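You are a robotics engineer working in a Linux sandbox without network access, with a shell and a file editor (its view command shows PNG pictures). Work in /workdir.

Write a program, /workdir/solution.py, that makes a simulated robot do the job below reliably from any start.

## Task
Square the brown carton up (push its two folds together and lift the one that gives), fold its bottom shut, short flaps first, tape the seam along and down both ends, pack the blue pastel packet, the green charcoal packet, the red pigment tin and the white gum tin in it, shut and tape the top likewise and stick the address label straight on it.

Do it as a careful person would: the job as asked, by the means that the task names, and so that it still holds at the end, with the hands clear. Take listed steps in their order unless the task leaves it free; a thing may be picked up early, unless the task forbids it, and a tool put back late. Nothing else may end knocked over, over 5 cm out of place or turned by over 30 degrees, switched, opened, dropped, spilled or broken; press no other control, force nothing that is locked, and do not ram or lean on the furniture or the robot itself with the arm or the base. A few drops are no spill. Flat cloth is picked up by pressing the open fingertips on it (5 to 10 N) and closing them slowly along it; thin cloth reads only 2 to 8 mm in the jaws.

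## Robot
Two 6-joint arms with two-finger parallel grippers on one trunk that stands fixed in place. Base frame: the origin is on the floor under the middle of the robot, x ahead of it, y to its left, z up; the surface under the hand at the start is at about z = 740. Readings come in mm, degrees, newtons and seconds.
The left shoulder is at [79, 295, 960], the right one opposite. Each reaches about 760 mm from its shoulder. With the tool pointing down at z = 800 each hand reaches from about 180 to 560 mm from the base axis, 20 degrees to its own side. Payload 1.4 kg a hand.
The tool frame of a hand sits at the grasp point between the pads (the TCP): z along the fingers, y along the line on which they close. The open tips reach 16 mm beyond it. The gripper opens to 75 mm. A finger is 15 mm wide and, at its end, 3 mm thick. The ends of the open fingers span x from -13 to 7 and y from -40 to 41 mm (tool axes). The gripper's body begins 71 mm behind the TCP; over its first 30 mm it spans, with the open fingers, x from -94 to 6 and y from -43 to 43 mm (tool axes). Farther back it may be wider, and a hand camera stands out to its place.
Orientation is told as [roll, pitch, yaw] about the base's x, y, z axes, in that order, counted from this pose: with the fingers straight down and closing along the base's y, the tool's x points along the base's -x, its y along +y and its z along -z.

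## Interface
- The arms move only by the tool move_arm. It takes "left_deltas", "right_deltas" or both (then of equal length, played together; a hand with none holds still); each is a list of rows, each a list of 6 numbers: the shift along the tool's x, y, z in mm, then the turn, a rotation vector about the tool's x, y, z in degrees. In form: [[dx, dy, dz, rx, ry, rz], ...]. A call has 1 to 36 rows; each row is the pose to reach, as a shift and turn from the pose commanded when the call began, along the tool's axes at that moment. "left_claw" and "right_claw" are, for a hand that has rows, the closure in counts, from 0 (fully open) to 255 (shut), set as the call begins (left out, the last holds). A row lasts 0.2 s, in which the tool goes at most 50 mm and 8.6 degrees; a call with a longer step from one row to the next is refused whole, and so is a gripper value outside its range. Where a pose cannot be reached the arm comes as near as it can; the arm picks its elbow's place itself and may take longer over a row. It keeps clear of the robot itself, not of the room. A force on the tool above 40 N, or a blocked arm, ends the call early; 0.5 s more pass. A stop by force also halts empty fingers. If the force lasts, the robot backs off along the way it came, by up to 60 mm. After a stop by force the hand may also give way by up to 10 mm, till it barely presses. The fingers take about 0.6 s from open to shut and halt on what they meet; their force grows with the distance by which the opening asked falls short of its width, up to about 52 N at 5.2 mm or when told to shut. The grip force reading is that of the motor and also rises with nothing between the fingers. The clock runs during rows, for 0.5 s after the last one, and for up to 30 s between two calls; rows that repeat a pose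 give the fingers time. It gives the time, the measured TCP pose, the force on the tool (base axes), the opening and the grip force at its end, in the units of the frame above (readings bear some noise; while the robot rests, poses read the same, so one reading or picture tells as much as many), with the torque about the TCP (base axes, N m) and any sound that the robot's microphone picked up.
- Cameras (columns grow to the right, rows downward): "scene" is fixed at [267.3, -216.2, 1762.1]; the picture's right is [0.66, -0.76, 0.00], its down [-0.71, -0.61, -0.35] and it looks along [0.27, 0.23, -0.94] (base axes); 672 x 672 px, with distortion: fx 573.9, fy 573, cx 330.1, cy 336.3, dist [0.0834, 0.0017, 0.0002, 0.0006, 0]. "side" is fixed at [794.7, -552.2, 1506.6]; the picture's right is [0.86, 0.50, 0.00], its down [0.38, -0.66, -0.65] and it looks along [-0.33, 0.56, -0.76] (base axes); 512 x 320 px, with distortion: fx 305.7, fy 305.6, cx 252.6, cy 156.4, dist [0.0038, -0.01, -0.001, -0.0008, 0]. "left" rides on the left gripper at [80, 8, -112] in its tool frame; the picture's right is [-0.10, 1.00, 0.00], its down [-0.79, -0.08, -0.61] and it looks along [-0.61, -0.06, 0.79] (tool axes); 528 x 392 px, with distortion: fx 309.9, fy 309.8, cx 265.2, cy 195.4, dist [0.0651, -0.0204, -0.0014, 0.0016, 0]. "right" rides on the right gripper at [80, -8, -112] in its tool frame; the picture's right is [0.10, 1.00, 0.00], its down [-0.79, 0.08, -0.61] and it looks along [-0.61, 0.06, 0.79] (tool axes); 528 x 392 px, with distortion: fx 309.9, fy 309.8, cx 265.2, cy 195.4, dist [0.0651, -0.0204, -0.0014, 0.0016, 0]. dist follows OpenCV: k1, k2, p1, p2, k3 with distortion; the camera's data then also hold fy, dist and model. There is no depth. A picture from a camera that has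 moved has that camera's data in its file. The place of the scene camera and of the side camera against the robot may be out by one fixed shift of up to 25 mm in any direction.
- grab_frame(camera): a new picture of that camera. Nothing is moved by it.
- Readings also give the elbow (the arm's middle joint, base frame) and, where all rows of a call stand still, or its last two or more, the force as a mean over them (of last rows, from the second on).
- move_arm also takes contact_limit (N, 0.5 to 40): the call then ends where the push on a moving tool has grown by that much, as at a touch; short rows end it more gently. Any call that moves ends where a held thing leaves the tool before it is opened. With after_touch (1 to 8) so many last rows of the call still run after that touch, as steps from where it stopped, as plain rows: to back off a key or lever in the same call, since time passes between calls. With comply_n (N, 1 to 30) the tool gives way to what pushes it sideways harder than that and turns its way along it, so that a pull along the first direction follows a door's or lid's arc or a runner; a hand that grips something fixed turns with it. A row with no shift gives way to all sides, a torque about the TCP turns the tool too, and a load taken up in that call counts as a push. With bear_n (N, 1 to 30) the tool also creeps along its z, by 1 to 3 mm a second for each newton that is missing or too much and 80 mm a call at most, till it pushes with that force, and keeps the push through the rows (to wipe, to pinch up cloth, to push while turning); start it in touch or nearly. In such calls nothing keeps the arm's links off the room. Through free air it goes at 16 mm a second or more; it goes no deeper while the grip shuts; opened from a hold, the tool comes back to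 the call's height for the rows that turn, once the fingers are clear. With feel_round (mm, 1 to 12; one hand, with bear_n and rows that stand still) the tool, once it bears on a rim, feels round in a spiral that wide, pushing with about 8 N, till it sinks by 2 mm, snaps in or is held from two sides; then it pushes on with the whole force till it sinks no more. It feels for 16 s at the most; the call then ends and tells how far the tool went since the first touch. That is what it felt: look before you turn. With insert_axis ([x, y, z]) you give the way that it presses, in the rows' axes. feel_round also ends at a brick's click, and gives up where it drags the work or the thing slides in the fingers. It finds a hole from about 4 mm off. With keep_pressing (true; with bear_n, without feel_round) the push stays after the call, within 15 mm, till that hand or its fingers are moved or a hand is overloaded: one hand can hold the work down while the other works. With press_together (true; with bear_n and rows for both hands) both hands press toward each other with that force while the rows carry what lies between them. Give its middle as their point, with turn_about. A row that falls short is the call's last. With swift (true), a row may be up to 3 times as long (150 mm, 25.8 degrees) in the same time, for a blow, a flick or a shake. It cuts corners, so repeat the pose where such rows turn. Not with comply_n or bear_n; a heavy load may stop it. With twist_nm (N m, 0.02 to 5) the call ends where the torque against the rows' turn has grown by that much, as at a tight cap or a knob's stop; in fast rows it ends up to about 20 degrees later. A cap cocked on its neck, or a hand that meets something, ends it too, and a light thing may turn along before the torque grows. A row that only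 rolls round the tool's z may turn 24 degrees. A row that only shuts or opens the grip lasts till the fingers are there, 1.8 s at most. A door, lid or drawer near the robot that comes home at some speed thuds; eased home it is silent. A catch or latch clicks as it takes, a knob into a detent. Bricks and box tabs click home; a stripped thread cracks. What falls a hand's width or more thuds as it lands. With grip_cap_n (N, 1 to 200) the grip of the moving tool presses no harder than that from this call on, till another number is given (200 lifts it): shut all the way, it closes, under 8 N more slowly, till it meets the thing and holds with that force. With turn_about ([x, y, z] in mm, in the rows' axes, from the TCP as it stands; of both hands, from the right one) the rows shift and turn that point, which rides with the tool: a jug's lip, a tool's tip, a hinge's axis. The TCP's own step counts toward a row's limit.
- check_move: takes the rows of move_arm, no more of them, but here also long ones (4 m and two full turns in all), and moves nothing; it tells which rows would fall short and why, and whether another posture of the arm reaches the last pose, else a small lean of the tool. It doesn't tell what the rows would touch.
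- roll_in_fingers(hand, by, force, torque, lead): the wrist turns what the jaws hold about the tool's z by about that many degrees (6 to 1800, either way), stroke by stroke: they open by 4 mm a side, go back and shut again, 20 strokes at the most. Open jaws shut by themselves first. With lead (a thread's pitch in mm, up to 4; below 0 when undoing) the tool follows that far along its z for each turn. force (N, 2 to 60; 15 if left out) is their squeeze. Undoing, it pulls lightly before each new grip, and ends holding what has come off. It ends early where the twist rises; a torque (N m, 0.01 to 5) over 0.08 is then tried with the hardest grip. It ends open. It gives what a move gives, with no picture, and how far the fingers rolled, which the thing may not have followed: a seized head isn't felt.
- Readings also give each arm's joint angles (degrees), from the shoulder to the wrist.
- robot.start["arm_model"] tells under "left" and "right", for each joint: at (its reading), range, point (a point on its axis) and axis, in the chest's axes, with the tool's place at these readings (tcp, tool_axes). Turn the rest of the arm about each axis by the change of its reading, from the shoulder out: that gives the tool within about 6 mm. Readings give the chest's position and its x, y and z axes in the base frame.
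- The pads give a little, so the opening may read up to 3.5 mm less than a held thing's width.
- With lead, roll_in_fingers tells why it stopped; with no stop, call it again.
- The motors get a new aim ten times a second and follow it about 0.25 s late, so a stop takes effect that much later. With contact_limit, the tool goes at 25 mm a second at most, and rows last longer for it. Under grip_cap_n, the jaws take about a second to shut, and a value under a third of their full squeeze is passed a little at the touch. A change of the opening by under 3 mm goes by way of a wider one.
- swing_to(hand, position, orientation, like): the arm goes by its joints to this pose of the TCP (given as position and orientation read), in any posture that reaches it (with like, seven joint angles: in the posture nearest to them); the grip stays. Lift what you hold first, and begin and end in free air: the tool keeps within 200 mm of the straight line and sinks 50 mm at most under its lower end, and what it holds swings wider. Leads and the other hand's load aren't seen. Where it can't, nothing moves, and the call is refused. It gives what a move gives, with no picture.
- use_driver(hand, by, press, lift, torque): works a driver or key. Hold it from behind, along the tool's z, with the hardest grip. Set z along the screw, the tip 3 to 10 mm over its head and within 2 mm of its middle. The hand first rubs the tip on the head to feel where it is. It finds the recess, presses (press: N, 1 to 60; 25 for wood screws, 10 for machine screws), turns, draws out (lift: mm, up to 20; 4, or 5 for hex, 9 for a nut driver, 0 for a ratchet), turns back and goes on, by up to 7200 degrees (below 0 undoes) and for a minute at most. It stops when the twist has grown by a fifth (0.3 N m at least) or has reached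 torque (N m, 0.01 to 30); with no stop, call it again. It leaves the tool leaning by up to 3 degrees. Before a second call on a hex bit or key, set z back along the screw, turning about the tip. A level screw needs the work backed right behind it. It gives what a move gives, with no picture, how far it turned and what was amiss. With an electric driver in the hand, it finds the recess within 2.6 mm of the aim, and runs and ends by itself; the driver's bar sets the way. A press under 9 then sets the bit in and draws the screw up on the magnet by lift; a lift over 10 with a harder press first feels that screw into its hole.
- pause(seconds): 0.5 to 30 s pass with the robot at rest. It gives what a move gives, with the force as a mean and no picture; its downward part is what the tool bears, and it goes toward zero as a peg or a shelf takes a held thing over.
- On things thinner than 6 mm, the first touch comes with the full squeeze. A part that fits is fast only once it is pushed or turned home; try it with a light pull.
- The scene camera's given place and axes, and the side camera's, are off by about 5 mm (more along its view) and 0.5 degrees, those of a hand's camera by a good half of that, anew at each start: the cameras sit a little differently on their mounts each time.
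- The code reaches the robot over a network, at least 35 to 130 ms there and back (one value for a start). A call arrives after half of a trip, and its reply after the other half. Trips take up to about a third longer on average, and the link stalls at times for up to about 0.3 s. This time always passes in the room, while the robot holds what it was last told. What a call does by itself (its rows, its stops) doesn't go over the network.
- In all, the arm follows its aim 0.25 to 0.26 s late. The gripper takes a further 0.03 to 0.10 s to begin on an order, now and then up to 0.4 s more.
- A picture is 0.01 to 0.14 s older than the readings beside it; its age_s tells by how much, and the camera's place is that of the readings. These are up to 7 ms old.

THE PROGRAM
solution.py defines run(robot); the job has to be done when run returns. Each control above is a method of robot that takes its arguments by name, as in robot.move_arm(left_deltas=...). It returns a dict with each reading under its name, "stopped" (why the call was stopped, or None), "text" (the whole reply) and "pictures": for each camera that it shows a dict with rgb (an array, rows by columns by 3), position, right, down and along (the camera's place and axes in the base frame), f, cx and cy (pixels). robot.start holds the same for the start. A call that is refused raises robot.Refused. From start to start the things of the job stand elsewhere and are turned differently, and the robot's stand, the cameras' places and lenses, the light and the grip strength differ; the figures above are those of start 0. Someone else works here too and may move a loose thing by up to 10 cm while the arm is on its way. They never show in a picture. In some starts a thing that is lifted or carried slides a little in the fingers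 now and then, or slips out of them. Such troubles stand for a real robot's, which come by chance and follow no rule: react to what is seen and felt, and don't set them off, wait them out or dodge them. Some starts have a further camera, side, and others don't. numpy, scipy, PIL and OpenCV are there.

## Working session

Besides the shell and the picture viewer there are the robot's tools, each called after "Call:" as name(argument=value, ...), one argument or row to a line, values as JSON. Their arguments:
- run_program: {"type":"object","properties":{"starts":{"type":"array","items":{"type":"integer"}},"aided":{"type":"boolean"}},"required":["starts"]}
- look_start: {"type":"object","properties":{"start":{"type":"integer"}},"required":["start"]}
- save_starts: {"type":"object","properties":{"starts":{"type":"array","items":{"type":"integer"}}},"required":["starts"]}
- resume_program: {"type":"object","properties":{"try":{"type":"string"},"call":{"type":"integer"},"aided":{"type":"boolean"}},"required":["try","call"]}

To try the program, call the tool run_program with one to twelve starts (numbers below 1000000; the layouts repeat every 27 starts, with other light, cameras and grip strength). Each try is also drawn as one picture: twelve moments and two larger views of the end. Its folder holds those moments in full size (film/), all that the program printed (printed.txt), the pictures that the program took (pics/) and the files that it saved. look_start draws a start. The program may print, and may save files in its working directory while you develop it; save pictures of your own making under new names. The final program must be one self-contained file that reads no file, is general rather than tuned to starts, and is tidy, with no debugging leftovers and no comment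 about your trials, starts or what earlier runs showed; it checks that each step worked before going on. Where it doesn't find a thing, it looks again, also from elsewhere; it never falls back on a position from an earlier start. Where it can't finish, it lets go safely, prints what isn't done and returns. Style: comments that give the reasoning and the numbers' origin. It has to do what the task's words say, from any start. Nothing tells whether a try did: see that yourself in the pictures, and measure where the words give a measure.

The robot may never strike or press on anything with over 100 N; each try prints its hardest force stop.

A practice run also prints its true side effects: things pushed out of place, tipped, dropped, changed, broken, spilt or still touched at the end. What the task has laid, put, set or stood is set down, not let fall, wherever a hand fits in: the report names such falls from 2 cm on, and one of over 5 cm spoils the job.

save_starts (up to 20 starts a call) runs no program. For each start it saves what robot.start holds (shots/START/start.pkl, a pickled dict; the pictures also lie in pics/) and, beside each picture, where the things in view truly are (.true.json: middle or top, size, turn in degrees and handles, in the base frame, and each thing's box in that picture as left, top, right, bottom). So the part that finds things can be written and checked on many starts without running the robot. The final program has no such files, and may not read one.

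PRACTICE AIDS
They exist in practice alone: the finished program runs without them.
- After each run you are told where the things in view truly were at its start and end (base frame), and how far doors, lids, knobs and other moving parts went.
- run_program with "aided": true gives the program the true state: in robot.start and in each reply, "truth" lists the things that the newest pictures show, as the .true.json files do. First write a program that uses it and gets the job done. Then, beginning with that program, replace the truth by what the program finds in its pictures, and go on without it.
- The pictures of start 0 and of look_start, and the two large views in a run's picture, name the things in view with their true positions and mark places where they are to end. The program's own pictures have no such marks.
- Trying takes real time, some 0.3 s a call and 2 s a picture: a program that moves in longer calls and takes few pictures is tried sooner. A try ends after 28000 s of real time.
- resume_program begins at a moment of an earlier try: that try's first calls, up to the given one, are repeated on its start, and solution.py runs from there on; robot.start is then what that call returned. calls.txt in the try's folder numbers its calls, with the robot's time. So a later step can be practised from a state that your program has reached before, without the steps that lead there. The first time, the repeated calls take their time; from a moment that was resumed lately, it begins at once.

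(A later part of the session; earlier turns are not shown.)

View /workdir/v/a.png

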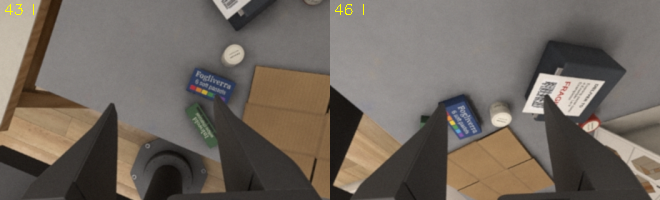

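```bash
cd /workdir; cat src/30_shapes.py src/70_goods.py src/10_geometry.py
```

```text
# ---------------------------------------------------------------- shapes

class Prism:
    """A convex outline (anticlockwise) drawn out along z."""

    def __init__(self, outline, z0, z1):
        a = np.array(outline, float)
        n = len(a)
        side = unit(np.roll(a, -1, 0) - a)
        self.corners = np.vstack([np.c_[a, np.full(n, z0)], np.c_[a, np.full(n, z1)]])
        self.normals = np.vstack([np.c_[side[:, 1], -side[:, 0], np.zeros(n)], -Z, Z])
        self.offsets = (self.normals @ self.corners.T).max(1)
        i = np.arange(n)
        j = (i + 1) % n
        # Each edge: its two corners and its two faces.
        self.edges = np.vstack([np.c_[i, j, i, np.full(n, n)], np.c_[i + n, j + n, i, np.full(n, n + 1)],
                                np.c_[j, j + n, i, j]])
        low, high = self.corners.min(0), self.corners.max(0)
        self.middle, self.half = (low + high) / 2, (high - low) / 2
        self.thin = self.half.min() < 3

    def hides(self, eye, points):
        """Which of the points (own axes) lie behind this body or in it, seen from the eye."""
        gap = self.offsets - 0.3 - self.normals @ eye
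        rate = (points - eye) @ self.normals.T
        t = gap / np.where(np.abs(rate) < 1e-9, 1e-9, rate)
        return np.where(rate < 0, t, 0).max(1) < np.where(rate >= 0, t, 1).min(1).clip(max=1)


def block(x0, x1, y0, y1, z0, z1):
    return Prism([(x0, y0), (x1, y0), (x1, y1), (x0, y1)], z0, z1)


def drum(x, y, radius, z0, z1):
    c, s = cs(np.arange(0, 360, 15))
    return Prism(np.c_[x + radius * c, y + radius * s], z0, z1)


# A part without a colour is only kept clear of, not looked for.
Part = namedtuple("Part", "shape pose colour")


# ---------------------------------------------------------------- sliding things over the table

# Of cardboard or tin on the table, as the hands feel it.
TABLE_FRICTION = 0.4


def drag_ways(scene, name, tips, target):
    """For each hand, the places and orientations of its fingertips as they slide a thing to the target pose."""
    thing, ways = scene.things[name], {}
    poses = list(zip(*poses_between(thing.pose, target, 3)))
    for hand, tip in tips.items():
        places = [carried(pose, tip)[0] for pose in poses]
        rooms = [scene.parts(name) + thing.build(pose, thing.shape) for pose in poses]
        if len(tips) == 2:
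            for room, place, pose in zip(rooms, places, poses):
                far = carried(pose, tips[other(hand)])[0]
                room.append(fence((place + far) / 2, far - place))
        ways[hand] = list(zip(places, steer(scene.body.arms[hand], places, map(Room, rooms), [cone(-Z, 70)] * 3)))
    return ways


def drag(scene, name, tips, target, press):
    """Slide a thing to the target pose by shut fingertips that press on it at tips (its own axes)."""
    body, ways = scene.body, drag_ways(scene, name, tips, target)
    above = {hand: Goal(way[0][0] + 45 * Z, way[0][1]) for hand, way in ways.items()}
    body.travel({**dict.fromkeys(HANDS, ASIDE), **above}, scene.room(), dict.fromkeys(tips, 75))
    before = scene.things[name].pose
    if not scene.confirm(name, *tips):
        raise GiveUp(f"the {name} was no longer in its place")
    shift = scene.things[name].place - before[0]
    body.move({hand: Goal(way[0][0] + shift + 15 * Z) for hand, way in ways.items()}, dict.fromkeys(tips, 0), rows=5)
    body.settle(*tips)
    body.move({hand: [Goal(way[0][0] + shift + 3 * Z), Goal(way[0][0] + shift, None, -press * Z)]
               for hand, way in ways.items()}, rows=3)
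    pushes = {hand: TABLE_FRICTION * (press + 0.7) * unit(way[-1][0] - way[0][0] + 1e-6) - press * Z
              for hand, way in ways.items()}
    body.move({hand: [Goal(way[0][0] + shift, None, pushes[hand]), *[Goal(*key, pushes[hand]) for key in way[1:]],
                      Goal(*way[-1], -press * Z)] for hand, way in ways.items()}, step=8, rows=3)
    # The lean of the soft arms is taken back before they lift, or they would flick the thing on.
    ends = {hand: body.pose(hand)[0] for hand in tips}
    body.move({hand: [Goal(ends[hand], None, -press * Z), Goal(ends[hand] + 4 * Z), Goal(ends[hand] + 50 * Z)]
               for hand in tips}, rows=2)
    moved = np.mean([ends[hand] - way[-1][0] for hand, way in ways.items()], 0) * vec(1, 1, 0)
    scene.things[name] = Thing(scene.things[name].build, (target[0] + moved, target[1]), scene.things[name].shape)
    for hand in tips:
        body.grip(hand, 75)
    scene.confirm(name, *tips)


# ---------------------------------------------------------------- handling the goods

# Firm enough for things of about 1 N, and a good deal less than the jaws' full squeeze on a cardboard packet.
GOODS_GRIP = 22


def extent(name):
    """Length, width and height of one of the goods."""
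    return 2 * resting(GOODS[name]).parts()[0].shape.half


def foot(name):
    """Points round the foot of one of the goods, in its own axes."""
    ring = rz(np.arange(0, 360, 22.5))[:, :, 0]
    return (ring if "tin" in name else ring / np.abs(ring).max(1)[:, None]) * extent(name) / 2


def grasps(name):
    """Poses of the fingertips on one of the goods (own axes), and the hand's lean in each."""
    yaw, lean = grid(np.arange(0, 360, 5 if "tin" in name else 180), np.arange(-60, 61, 3))
    axes, (c, s), height = rz(yaw) @ about(1, lean) @ DOWN, cs(np.abs(lean)), extent(name)[2]
    # The ends of the pads are to lie on the sides, over the middle, with the tips 5 mm clear of the table.
    # At a great lean the camera comes down to the table, and the grasp has to be higher.
    level = np.max([0 * s + height - 26, 5 + 7 * s, np.minimum(82 * s - 136 * c + 38, height - 6)], 0)
    return (9 * axes[:, :, 2] * vec(1, 1, 0) + np.outer(level, Z), axes), np.abs(lean)


def jaws_for(name):
    return min(75, extent(name)[1] + 24)


def grasp_merits(scene, hand, name, pose=None):
    poses, lean = grasps(name)
    places, axes = chained(pose or scene.things[name].pose, poses)
    scores = [ease(scene.body.arms[hand], places + up * Z, axes, scene.room(name), jaws_for(name)) for up in (0, 55)]
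    return np.min(scores, 0) - (lean / 45) ** 2


def take(scene, hand, name, suits=0):
    """Pick one of the goods up with the best grasp that suits what follows.  Gives the grasp."""
    body, poses = scene.body, grasps(name)[0]
    k = best_of(grasp_merits(scene, hand, name) + suits, f"take the {name}")
    grasp = poses[0][k], poses[1][k]
    place, axes = chained(scene.things[name].pose, grasp)
    body.travel({other(hand): ASIDE, hand: Goal(place + 55 * Z, axes)}, scene.room(), {hand: jaws_for(name)})
    place, axes = scene.hover(name, hand, grasp, 55)
    body.move({hand: Goal(place + 38 * Z, axes)}, rows=2)
    body.settle(hand)
    body.move({hand: Goal(place)}, step=9)
    body.grip(hand, 0, rows=5, grip_cap_n=GOODS_GRIP)
    scene.in_hand[hand] = Held(name, scene.things.pop(name), grasp, extent(name)[1])
    outline = np.vstack([foot(name), foot(name) + extent(name)[2] * Z])
    body.arms[hand].held = np.c_[carried(inverse(grasp), outline) + TIP, np.ones(len(outline))]
    body.move({hand: Goal(place + 16 * Z)}, step=8)
    scene.check_hold(hand)
    return grasp


def set_down(scene, hand, pose):
    """Lower what the hand holds to the pose, let it go and draw the fingers up clear of it."""
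    body, held = scene.body, scene.in_hand[hand]
    place, axes = chained(pose, held.grasp)
    body.move({hand: Goal(place + 12 * Z, axes)}, step=15)
    body.settle(hand)
    body.move({hand: Goal(place - Z, axes, -Z)}, step=5)
    scene.check_hold(hand)
    body.grip(hand, held.width + 12)
    body.arms[hand].empty()
    scene.things[scene.in_hand.pop(hand).name] = Thing(held.thing.build, pose)
    body.move({hand: Goal(place + 45 * Z)}, step=12)


def parking_merit(scene, name, pose):
    """Above 0 where one of the goods is out of the carton's way and the left hand can take it from straight above."""
    points = carried(pose, foot(name))
    from_things = free_plan([corners_of(part) for part in scene.parts(name, "carton")])(points).min(-1)
    from_zones = free_plan(carton_zones(scene), scene.edges)(points).min(-1)
    reach = norm((pose[0] - shoulder("left"))[..., :2])
    # The upright hand has to get down beside the open carton.  That can wait till the first goods are out of the way.
    hand = carried(pose, foot(name) * (52 / extent(name)[0] * 2 if "tin" in name else vec(210, 96, 0) / extent(name)))
    beside = free_plan([carried(scene.packing_spot, FOOTPRINT)])(hand).min(-1).clip(min=0 if scene.turned_over else 21)
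    return np.min([(from_things - 16) / 20, (from_zones - 18) / 20, (beside - 20) / 20, (470 - reach) / 30, (reach - 250) / 30], 0)


def shift_good(scene, hand, name):
    """Carry one of the goods to a parking place or, with the right hand, to where the left one can take over."""
    body, arm = scene.body, scene.body.arms[hand]
    grasp = take(scene, hand, name)
    poses = on_table(*grid(np.arange(220, 640, 10.0), np.arange(-50, 520, 10.0), np.arange(0, 360, 15.0)))
    if hand == "left":
        # Filling the table from its left edge leaves the most room for the others.
        spare, liking = parking_merit(scene, name, poses), poses[0][:, 1] / 400
    else:
        gap = free_plan([corners_of(part) for part in scene.parts(name)], scene.edges)
        spare = (gap(carried(poses, foot(name))).min(-1) - 10) / 20
        liking = -norm((poses[0] - shoulder("left"))[:, :2]).clip(min=470) / 60
    places, axes = chained(poses, grasp)
    q, margin = arm.joints(places, axes)
    merit = np.where((spare > 0) & (margin > 2), 2 * spare.clip(max=1) + liking, -np.inf)
    merit -= np.abs(q - body.q(hand)).max(1) / 150
    best = np.argsort(-merit)[:1500]
    held, arm.held = arm.held, NOTHING
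    scores = merit[best] + np.min([ease(arm, places[best] + up * Z, axes[best], scene.room(name), jaws_for(name))
                                   for up in (0, 45)], 0)
    arm.held = held
    k = best[best_of(scores, f"put the {name} aside")]
    body.carry_low(hand, Goal(places[k], axes[k]), scene.room(name))
    set_down(scene, hand, (poses[0][k], poses[1][k]))


def draw_near(scene, name):
    """Slide one of the goods by the shortest clear line to where a hand can grasp it."""
    thing = scene.things[name]
    gap = free_plan([corners_of(part) for part in scene.parts(name)], scene.edges)
    now = gap(carried(thing.pose, foot(name))).min()
    for length, hand, bend in zip(*grid(np.arange(30, 200, 20), HANDS, [0, 25, -25, 50, -50, 80, -80])):
        way = rz(heading(shoulder(hand) - thing.place) + bend)[:, 0]
        target, short = (thing.place + length * way, thing.axes), (thing.place + (length - 15) * way, thing.axes)
        if (gap(carried(poses_between(thing.pose, target, 12), foot(name))).min() > min(now - 3, 12)
                and min(grasp_merits(scene, hand, name, pose).max() for pose in (target, short)) > -2.5):
            # Pressed well behind its middle, a tin is further from tipping forward.
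            tips = {hand: (extent(name)[2] * Z - 10 * way @ thing.axes)[None]}
            try:
                drag_ways(scene, name, tips, target)
            except GiveUp:
                continue
            return drag(scene, name, tips, target, 4.5)
    raise GiveUp(f"the {name} is out of reach")


def park(scene, name):
    """See that one of the goods lies ready for packing, out of the carton's way."""
    for _ in range(4):
        if parking_merit(scene, name, scene.things[name].pose) > -0.25:
            return
        # What the right hand takes has to be picked up once more, so the left one may strain a little further.
        merits = [grasp_merits(scene, hand, name).max() - 1.0 * (hand == "right") for hand in HANDS]
        if np.isfinite(merits).any():
            shift_good(scene, HANDS[np.argmax(merits)], name)
        else:
            draw_near(scene, name)
    raise GiveUp(f"the {name} could not be put aside")


# ---------------------------------------------------------------- geometry
# Lengths are in mm, angles in degrees, forces in N.  A pose is (place, axes), the axes as columns.

X, Y, Z = np.eye(3)
ORIGIN = np.zeros(3)
TABLE = 740.0


def vec(*values):
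    return np.array(values, float)


def norm(v):
    return np.linalg.norm(v, axis=-1)


def unit(v):
    v = np.asarray(v, float)
    return v / norm(v)[..., None]


def cs(angle):
    return np.cos(np.radians(angle)), np.sin(np.radians(angle))


def wrap(angle, period=360):
    return (angle + period / 2) % period - period / 2


def from_rotvec(v):
    return Rotation.from_rotvec(v, degrees=True).as_matrix()


def to_rotvec(R):
    return Rotation.from_matrix(R).as_rotvec(degrees=True)


def turn(axis, angle):
    return from_rotvec(np.multiply.outer(angle, unit(axis)))


def about(k, angle):
    """Turn about base axis number k; the angle may be an array."""
    c, s = cs(angle)
    R = np.zeros(np.shape(angle) + (3, 3))
    i, j = (k + 1) % 3, (k + 2) % 3
    R[..., k, k], R[..., i, i], R[..., j, j], R[..., j, i], R[..., i, j] = 1, c, c, s, -s
    return R


def rz(angle):
    return about(2, angle)


def apply(R, v):
    return (R @ np.asarray(v, float)[..., None])[..., 0]


def transposed(R):
    return np.swapaxes(R, -1, -2)


def heading(v):
    return np.degrees(np.arctan2(v[1], v[0]))


def axes_from(z, x):
    """Axes with z as given and x as near to the given one as may be."""
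    z = unit(z)
    y = unit(np.cross(z, x))
    return np.stack([np.cross(y, z), y, z], -1)


def pose_step(a, b):
    """Shift and rotation vector from pose a to pose b, in a's axes."""
    back = transposed(a[1])
    return np.concatenate([apply(back, b[0] - a[0]), to_rotvec(back @ b[1])], -1)


def stepped(pose, step):
    return pose[0] + apply(pose[1], step[..., :3]), pose[1] @ from_rotvec(step[..., 3:])


def poses_between(a, b, n):
    return stepped(a, np.outer(np.linspace(0, 1, n), pose_step(a, b)))


def chained(a, b):
    return a[0] + apply(a[1], b[0]), a[1] @ b[1]


def inverse(pose):
    back = transposed(pose[1])
    return -apply(back, pose[0]), back
```

```bash
cd /workdir; wc -l src/*.py; cat src/95_run.py
```

```text
    11 src/00_head.py
    96 src/10_geometry.py
   160 src/20_arm.py
    42 src/30_shapes.py
    71 src/35_things.py
   306 src/40_vision.py
    67 src/45_finding.py
   378 src/50_motion.py
    58 src/55_choosing.py
   198 src/60_scene.py
    58 src/65_places.py
   193 src/70_goods.py
   167 src/75_opening.py
   138 src/80_folding.py
   128 src/85_gun.py
   169 src/87_taping.py
    63 src/90_packing.py
   164 src/92_label.py
   116 src/95_run.py
  2583 total


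# ---------------------------------------------------------------- the job

def draw_back(scene):
    """End all pushes and raise the hands off the work; turning the shoulders up is possible from any posture."""
    body = scene.body
    body.move({hand: Goal(*body.pose(hand)) for hand in HANDS}, rows=2)
    for hand in HANDS:
        if hand not in scene.in_hand:
            body.grip(hand, body.opening(hand) + 15)
    body.play({hand: (between(body.q(hand), body.q(hand) - vec(0, 16, -4, 0, 0, 0), 8).clip(*RANGE.T), np.zeros((8, 3)))
               for hand in HANDS})


def recover(scene):
    """After a mishap: put back what the hands still hold, and find what they have lost or may have moved."""
    for hand in [hand for hand in scene.in_hand if not scene.holds(hand)]:
        scene.lost[hand] = scene.in_hand.pop(hand), scene.body.pose(hand)[0]
        scene.body.arms[hand].empty()
    draw_back(scene)
    for hand, held in list(scene.in_hand.items()):
        if held.name == "gun":
            put_gun_back(scene)
        elif held.name in GOODS:
            place, axes = chained(held.thing.pose, held.grasp)
            scene.body.travel({hand: Goal(place + 55 * Z, axes)}, scene.room())
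            set_down(scene, hand, held.thing.pose)
    if scene.carton_doubts:
        find_carton(scene)
    for hand, (held, place) in list(scene.lost.items()):
        areas = [(hand, patch(*spot[:2], 250, 250)) for spot in (place, held.thing.place, place)]
        scene.body.grip(hand, 75)
        scene.hunt(held.name, [], areas + WHOLE_TABLE)
        del scene.lost[hand]


def attempt(scene, step, *details):
    """Do a step, and again after a mishap."""
    for count in range(4):
        try:
            if count:
                recover(scene)
            return step(scene, *details)
        except GiveUp as mishap:
            if count == 3:
                raise
            print(f"{mishap}; trying again")


def find_everything(scene):
    survey(scene)
    choose_places(scene)


def clear_the_table(scene):
    for name in sorted(GOODS, key=lambda name: norm(scene.things[name].place - shoulder("left"))):
        attempt(scene, park, name)


def square_up(scene):
    if scene.things["carton"].shape[CORNER] < 10:
        lay_out(scene)
    if scene.things["carton"].shape[CORNER] < 82:
        press_open(scene, 142)
        if see_carton(scene, 15, 8, 0).shape[CORNER] < 82:
            raise GiveUp("the carton sprang back")


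def stand_carton(scene):
    if scene.things["carton"].build is lying_carton_parts:
        stand_up(scene)
        see_carton(scene, 15)


def fold_flaps(scene, creasing, least):
    crease(scene, creasing)
    if see_carton(scene).shape[TOP][list(creasing.flaps.values())].min() < least:
        raise GiveUp("a flap sprang back")


def fold_short_flaps(scene):
    slide_to(scene, scene.folding_spot, 100 if scene.turned_over else 45)
    fold_flaps(scene, SHORT, 70)


def fold_long_flaps(scene):
    slide_to(scene, scene.taping_spots["top" if scene.turned_over else "bottom"], 20)
    fold_flaps(scene, LONG, 35)


def tape_shut(scene):
    tape_seam(scene)
    flaps = see_carton(scene, flaps=4).shape[TOP]
    if flaps[::2].min() < 82 or not all(tape_shows(scene, hand) for hand in HANDS):
        raise GiveUp("the tape does not show all along the seam and down both ends")
    scene.things["carton"].shape[TOP] = 90


def pack_goods(scene):
    for name in GOODS:
        if name not in scene.packed:
            slide_to(scene, scene.packing_spot, 25 if scene.packed else 15)
            attempt(scene, pack, name)


def return_gun(scene):
    shift_gun(scene, tuple(part[None] for part in scene.gun_home), 0)


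JOB = [("find the things", find_everything), ("clear the table", clear_the_table), ("square the carton up", square_up),
       ("stand the carton up", stand_carton), ("fold the short bottom flaps", fold_short_flaps),
       ("fold the long bottom flaps", fold_long_flaps), ("tape the bottom", tape_shut), ("turn the carton over", turn_over),
       ("pack the goods", pack_goods), ("fold the short top flaps", fold_short_flaps),
       ("fold the long top flaps", fold_long_flaps), ("tape the top", tape_shut), ("put the gun back", return_gun),
       ("stick the label on", stick_label)]
```

```bash
cd /workdir; cat src/50_motion.py
```

```text
# ---------------------------------------------------------------- moving

class GiveUp(Exception):
    """A step could not be done."""


def fixed(shape):
    return Part(shape, (ORIGIN, np.eye(3)), None)


class Room:
    """What the arms must keep clear of, as boxes."""

    # The robot's own bench, which carries the arms, and the space over it that the robot guards:
    # with room to spare, and as closely as check_move shows it.
    BENCH = fixed(block(-200, 170, -390, 390, 0, 919))
    WIDE_GUARD = [fixed(block(-200, 110, -120, 120, 0, 1050))]
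    CLOSE_GUARD = [fixed(block(-200, 10, -150, 150, 0, 1150)), fixed(block(5, 115, 245, 355, 0, 1030))]

    def __init__(self, parts, guard=WIDE_GUARD):
        parts = [self.BENCH, *guard, *parts]
        self.axes = np.hstack([part.pose[1] for part in parts]).astype(np.float32)
        self.middles = np.hstack([part.pose[0] @ part.pose[1] + part.shape.middle for part in parts]).astype(np.float32)
        self.halves = np.hstack([part.shape.half for part in parts]).astype(np.float32)

    def gaps(self, centres, radii):
        """Distance of each ball from the nearest box or the table."""
        over = np.abs(centres.astype(np.float32) @ self.axes - self.middles) - self.halves
        x, y, z = (np.maximum(over[..., k::3], 0) for k in range(3))
        return np.minimum(np.sqrt((x * x + y * y + z * z).min(-1)), centres[..., 2] - TABLE) - radii


def ball_gap(a, b):
    """Least distance between two sets of balls."""
    squares = (a[0] ** 2).sum(-1)[..., :, None] + (b[0] ** 2).sum(-1)[..., None, :] - 2 * a[0] @ transposed(b[0])
    return (np.sqrt(np.maximum(squares, 0)) - a[1][:, None] - b[1]).min((-1, -2))


def other(hand):
    return HANDS[hand == "left"]


# About how many mm the hand's farthest point goes for a degree of each joint.
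SWEEP = vec(8, 8, 7, 4.5, 3.5, 2)
# The joints' stiffness in N m per degree, their friction in degrees (a fixed part and a part per N m),
# and how far they sink for each N m of gravity; all from comparing commands with readings.
STIFFNESS = np.radians(vec(80, 80, 80, 10, 10, 10))
FRICTION, FRICTION_RISE = vec(0.33, 0.16, 0.56, 0.8, 0.85, 0.85), vec(0.13, 0.18, 0.13, 1, 1, 1)
SINKING = vec(0, 0.035, 0.05, 0.1, 0.65, 0.3)
# A row may go 50 mm and 8.6 degrees.
ROW_SHIFT, ROW_TURN, MOST_ROWS = 46, 8.1, 36

Goal = namedtuple("Goal", "place axes force", defaults=(None, ORIGIN))


def between(a, b, n):
    return a + np.outer(np.arange(1, n + 1) / n, b - a)


def find_way(start, end, gap, margin):
    """Postures from start to end, joined by straight lines on which gap(postures) stays over the margin.

    Near an end that is itself closer than that, no more is asked than to draw away.
    """
    ends = np.array([start, end])
    at_ends = gap(ends) - 1.5

    def distance(a, b):
        return norm((a - b) * SWEEP)

    def free_part(a, b):
        way = between(a, b, int(distance(a, b) / 18) + 1)
        need = np.minimum(margin, (at_ends + 0.12 * distance(way[:, None], ends)).min(1))
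        return way[:np.r_[gap(way) < need, True].argmax()], len(way)

    def free(a, b):
        way, n = free_part(a, b)
        return len(way) == n

    if free(start, end):
        return [end]
    rng = np.random.default_rng(0)
    trees = [[start], [end]]
    parents = [[-1], [-1]]

    def grow(k, target):
        i = int(np.argmin(distance(np.array(trees[k]), target)))
        way, n = free_part(trees[k][i], target)
        for q in way[::-4][::-1]:
            trees[k].append(q)
            parents[k].append(i)
            i = len(trees[k]) - 1
        return i, len(way) == n

    def branch(k, i):
        return [] if i < 0 else branch(k, parents[k][i]) + [trees[k][i]]

    for count in range(600):
        k = count % 2
        target = trees[k][rng.integers(len(trees[k]))] + rng.normal(0, 18, 6) - vec(0, 8, 0, 0, 0, 0)
        i = grow(k, target.clip(RANGE[:, 0] + 2, RANGE[:, 1] - 2))[0]
        j, met = grow(1 - k, trees[k][i])
        if met:
            way = (branch(k, i) + branch(1 - k, j)[-2::-1])[::1 - 2 * k]
            break
    else:
        return None
    for sweep in range(3):
        if sweep:
            way = [start, *np.vstack([between(a, b, 5) for a, b in zip(way, way[1:])])]
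        short, i = [way[0]], 0
        while i < len(way) - 1:
            i = next((j for j in range(len(way) - 1, i + 1, -1) if free(way[i], way[j])), i + 1)
            short.append(way[i])
        way = short
    return way[1:]


class Drive:
    """What one arm has been told, and the allowance for its soft, sticking joints."""

    def __init__(self, arm, q):
        self.arm = arm
        self.aim = q                    # the joint readings that are wanted
        self.sent = q                   # the joint angles that are commanded
        self.force = ORIGIN             # the wanted push on the work
        self.sense = np.zeros(6)        # the way in which each joint moved last
        self.trim = np.zeros(6)
        self.sure = True                # whether the robot is known to count from the same command
        # Learnt for each joint: the error of FRICTION as a share of it, and a fixed offset.
        self.learnt = np.zeros((6, 2))
        self.doubt = np.tile(np.diag([0.2, 0.3]) ** 2, (6, 1, 1))

    def allowances(self, q, force):
        """The lead that holds posture and force, and the further lead that overcomes friction."""
        c = nominal_chain(self.arm.hand, q)
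        bare, loaded = gravity_torques(c, NO_LOAD), gravity_torques(c, self.arm.load)
        push = torques(c, c.place + c.axes @ self.arm.point, force)
        lead = (push + bare - loaded) / STIFFNESS - SINKING * bare + self.learnt[:, 1] + self.trim
        return lead, (FRICTION + FRICTION_RISE * np.abs(loaded - push)) * (1 + self.learnt[:, 0])

    def commands(self, qs, forces):
        lead, friction = self.allowances(qs, forces)
        senses = []
        for step in np.diff(np.vstack([self.aim, qs]), axis=0):
            self.sense = np.where(np.abs(step) > 0.02, np.sign(step), self.sense)
            senses.append(self.sense)
        self.aim, self.force = qs[-1], forces[-1]
        return (qs + lead + friction * senses).clip(RANGE[:, 0] + 0.3, RANGE[:, 1] - 0.3)

    def learn(self, q, moved):
        """One Kalman step for each joint that has come to rest after a clear move through free air."""
        row = np.c_[self.sense * self.allowances(q, ORIGIN)[1], np.ones(6)] * moved[:, None]
        self.doubt = self.doubt + np.diag([0.02, 0.04]) ** 2
        gain = apply(self.doubt, row)
        gain /= ((gain * row).sum(1) + 0.25 ** 2)[:, None]
        self.learnt += gain * (self.aim - q).clip(-3, 3)[:, None]
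        self.doubt = self.doubt - gain[:, :, None] * (row[:, None, :] @ self.doubt)

    def felt(self, q):
        """The push on the work, from how far the joints lag behind their commands."""
        c = nominal_chain(self.arm.hand, q)
        lead, friction = self.allowances(q, ORIGIN)
        J = np.cross(c.hinges, c.place + c.axes @ self.arm.point - c.points) / 1000 / STIFFNESS[:, None]
        return np.linalg.lstsq(J / friction[:, None], (self.sent - q - lead) / friction, rcond=None)[0]


class Body:
    """The two arms, moved by goals for their true tool poses."""

    def __init__(self, robot):
        self.robot, self.reply = robot, robot.start
        self.arms = {hand: Arm(hand) for hand in HANDS}
        self.drives = {hand: Drive(self.arms[hand], self.q(hand)) for hand in HANDS}
        self.heard = []

    def q(self, hand):
        return np.array(self.reply[hand + "_joint angles"], float)[JOINTS]

    def pose(self, hand):
        return self.arms[hand].pose(self.q(hand))

    def aim(self, hand):
        return Goal(*self.arms[hand].pose(self.drives[hand].aim), self.drives[hand].force)

    def felt(self, hand):
        return self.drives[hand].felt(self.q(hand))

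    def opening(self, hand):
        return self.reply[hand + "_opening"]

    def note(self, reply):
        self.reply = reply
        self.heard += re.findall(r"rip|snap|thud", str(reply.get("heard", "")))

    def wait(self, seconds):
        self.note(self.robot.pause(seconds=seconds))

    def send(self, commands, openings=None, **options):
        """Play rows of commanded joint angles.  False if the robot ended the move early."""
        ways = {hand: np.vstack([self.drives[hand].sent, qs]) for hand, qs in commands.items()}
        splits = 1
        for hand, way in ways.items():
            c = nominal_chain(hand, way)
            steps = pose_step((c.place[:-1], c.axes[:-1]), (c.place[1:], c.axes[1:]))
            splits = np.maximum(splits, np.ceil(np.maximum(norm(steps[:, :3]) / ROW_SHIFT, norm(steps[:, 3:]) / ROW_TURN)))
        ways = {hand: np.vstack([between(a, b, int(n)) for a, b, n in zip(way, way[1:], splits)])
                for hand, way in ways.items()}
        for hand, opening in (openings or {}).items():
            self.arms[hand].opening = max(opening, 0)
            options[hand + "_claw"] = int(round(255 * (1 - np.clip(opening, 0, 75) / 75)))
        for first in range(0, int(splits.sum()), MOST_ROWS):
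            for hand, way in ways.items():
                rows, drive = way[first:first + MOST_ROWS], self.drives[hand]
                options[hand + "_deltas"] = pose_step(nominal_chain(hand, drive.sent), nominal_chain(hand, rows)).tolist()
                drive.sent = rows[-1]
            self.note(self.robot.move_arm(**options))
            if self.reply["stopped"] or any("out of reach" in key for key in self.reply):
                # From here on the robot counts from about where the hands are.
                for hand, drive in self.drives.items():
                    drive.sure = False
                    if hand in ways:
                        drive.aim = drive.sent = self.q(hand)
                        drive.force, drive.trim = ORIGIN, np.zeros(6)
                return False
        return True

    def agree(self, hand):
        """Rows count from the last command, which a stop leaves in doubt.  A swing is given outright and ends that."""
        drive = self.drives[hand]
        place, axes = nominal_chain(hand, drive.sent)[:2]
        angles = Rotation.from_matrix(axes @ DOWN).as_euler("xyz", degrees=True)
        with suppress(self.robot.Refused):
            self.note(self.robot.swing_to(hand=hand, position=place.tolist(), orientation=angles.tolist(),
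                                          like=np.insert(drive.sent, 2, 0).tolist()))
            drive.sure = not self.reply["stopped"]

    def allowed(self, hand, goals):
        """Whether the robot would take a hand through the goals, with the other arm standing as it does."""
        drive = copy(self.drives[hand])
        places, axes, forces = map(np.array, zip(*goals))
        commands = drive.commands(self.arms[hand].joints(places, axes)[0], forces)
        rows = pose_step(nominal_chain(hand, drive.sent), nominal_chain(hand, commands))
        return "other arm" not in self.robot.check_move(**{hand + "_deltas": rows.tolist()})["text"]

    def play(self, ways, openings=None, **options):
        """Follow, for each hand, rows of (wanted joint readings, wanted push); the shorter way waits at its end."""
        n = max(len(qs) for qs, _ in ways.values())
        padded = {hand: [np.pad(rows, ((0, n - len(rows)), (0, 0)), "edge") for rows in way] for hand, way in ways.items()}
        return self.send({hand: self.drives[hand].commands(*way) for hand, way in padded.items()}, openings, **options)

    def move(self, goals, openings=None, step=25, rows=1, rest=0, **options):
        """Straight lines through each hand's goals, all hands keeping in step.

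        A line takes at least so many rows, none longer than step; rest adds rows that stand still.
        """
        goals = {hand: [way] if isinstance(way, Goal) else list(way) for hand, way in goals.items()}
        last = {hand: self.aim(hand) for hand in goals}
        lines = {hand: [] for hand in goals}
        for stage in zip(*goals.values()):
            stage = {hand: goal._replace(axes=last[hand].axes) if goal.axes is None else goal
                     for hand, goal in zip(goals, stage)}
            steps = {hand: pose_step(last[hand], goal) for hand, goal in stage.items()}
            n = int(np.ceil(max(rows, *(max(norm(s[:3]) / step, norm(s[3:]) / 7) for s in steps.values()))))
            for hand, goal in stage.items():
                lines[hand].append((*stepped(last[hand], between(np.zeros(6), steps[hand], n)),
                                    between(last[hand].force, goal.force, n)))
            last = stage
        ways = {}
        for hand, line in lines.items():
            places, axes, forces = (np.concatenate(column + (column[-1][-1:],) * rest) for column in zip(*line))
            qs, margins = self.arms[hand].joints(places, axes)
            if margins.min() < -8:
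                raise GiveUp(f"the {hand} hand cannot reach {places[margins.argmin()].round()}")
            ways[hand] = qs.clip(RANGE[:, 0], RANGE[:, 1]), forces
        if not self.play(ways, openings, **options) and self.reply["stopped"]:
            raise GiveUp("a move was stopped: " + self.reply["stopped"])

    def grip(self, hand, opening, rows=3, **options):
        return self.send({hand: [self.drives[hand].sent] * rows}, {hand: opening}, **options)

    def settle(self, *hands, within=1.5):
        """Take out what is left between aim and reading, in free air."""
        for _ in range(3):
            commands = {}
            for hand in hands:
                drive = self.drives[hand]
                miss = drive.aim - self.q(hand)
                if norm(self.aim(hand).place - self.pose(hand)[0]) > within or np.abs(miss).max() > 1:
                    far = np.abs(miss) * SWEEP > 0.8
                    drive.trim = drive.trim + far * miss * np.where(np.sign(miss) == drive.sense, 0.9, 0.3)
                    drive.sense = np.where(far, np.sign(miss), drive.sense)
                    commands[hand] = drive.commands(np.tile(drive.aim, (2, 1)), np.tile(drive.force, (2, 1)))
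            if not commands:
                return
            self.send(commands)

    def gap_function(self, hand, room, beside):
        """How near postures of one arm come to the room and to the other arm at the posture beside."""
        others = self.arms[other(hand)].balls(beside)

        def gap(qs):
            balls = self.arms[hand].balls(qs)
            return np.minimum(room.gaps(*balls).min(-1), ball_gap(balls, others) - 8)
        return gap

    def paced(self, hand, way):
        """Rows along a chain of postures, slower at its corners so that they are not cut."""
        rows = []
        for a, b in zip([self.drives[hand].aim, *way], way):
            fine = nominal_chain(hand, np.vstack([a, between(a, b, 8)]))
            steps = pose_step((fine.place[:-1], fine.axes[:-1]), (fine.place[1:], fine.axes[1:]))
            n = int(8 * max(norm(steps[:, :3]).max() / 43, norm(steps[:, 3:]).max() / 7.6)) + 1
            rows.append(a + np.outer(np.r_[np.arange(0.5, n), n] / n, b - a))
        return np.vstack(rows)

    def travel(self, targets, room, openings=None, margin=20):
        """Take the hands through free air to postures or goals, together where that is safe."""
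        targets = {hand: self.arms[hand].joints(*target[:2])[0] if isinstance(target, Goal) else target
                   for hand, target in targets.items()}
        targets = {hand: q.clip(RANGE[:, 0] + 0.5, RANGE[:, 1] - 0.5) for hand, q in targets.items()
                   if hand in (openings or {}) or np.abs(q - self.drives[hand].aim).max() > 0.1}
        for hand in targets:
            if not self.drives[hand].sure:
                self.agree(hand)
        if not targets:
            return
        for hand, opening in (openings or {}).items():
            if opening < self.arms[hand].opening - 30:
                self.grip(hand, opening, rows=1)
            self.arms[hand].opening = max(opening, self.arms[hand].opening)
        for order in (list(targets), list(targets)[::-1])[:len(targets)]:
            now, ways = {hand: self.drives[hand].aim for hand in HANDS}, {}
            for hand in order:
                gap = self.gap_function(hand, room, now[other(hand)])
                way = gap(targets[hand]) > -4 and find_way(now[hand], targets[hand], gap, margin)
                if not way:
                    break
                ways[hand], now[hand] = self.paced(hand, way), targets[hand]
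            else:
                break
        else:
            raise GiveUp("no free way for the " + " and ".join(targets) + " hand")
        if len(ways) == 2:
            # The second hand sets off as early as it can without meeting the first.
            first, second = order
            for delay in (*range(0, len(ways[first]), 3), len(ways[first])):
                late = np.vstack([np.tile(self.drives[second].aim, (delay, 1)), ways[second]])
                n = max(len(late), len(ways[first]))
                both = [self.arms[hand].balls(np.pad(qs, ((0, n - len(qs)), (0, 0)), "edge"))
                        for hand, qs in ((first, ways[first]), (second, late))]
                gaps = ball_gap(*both)
                if gaps.min() > min(40, gaps[0] - 3, gaps[-1] - 3):
                    break
            ways[second] = late
        for hand in ways:
            self.drives[hand].trim = np.zeros(6)
        if self.play({hand: (qs, np.zeros((len(qs), 3))) for hand, qs in ways.items()}, openings):
            for hand, qs in ways.items():
                self.drives[hand].learn(self.q(hand), np.abs(qs[-1] - qs[max(0, len(qs) - 6)]) > 1.5)
        elif self.reply["stopped"] or margin > 25:
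            raise GiveUp("a move through free air was stopped")
        else:
            self.travel(targets, room, openings, margin + 20)

    def carry_low(self, hand, goal, room):
        """Take what the hand holds to above the goal, no higher than needed, so that a slip would do no harm."""
        here, gap = self.aim(hand), self.gap_function(hand, room, self.drives[other(hand)].aim)
        for rise in (16, 35, 60, 100):
            level = max(goal.place[2] + rise, here.place[2])
            start, end = (Goal(vec(*pose.place[:2], level), pose.axes) for pose in (here, goal))
            q, margin = self.arms[hand].joints(*poses_between(start, end, 30))
            if margin.min() > 0 and gap(q).min() > min(8, gap(q[[0, -1]]).min() - 1):
                return self.move({hand: [start, end]}, step=25)
        self.move({hand: Goal(here.place + 40 * Z)})
        self.travel({hand: Goal(goal.place + 55 * Z, goal.axes)}, room)
```

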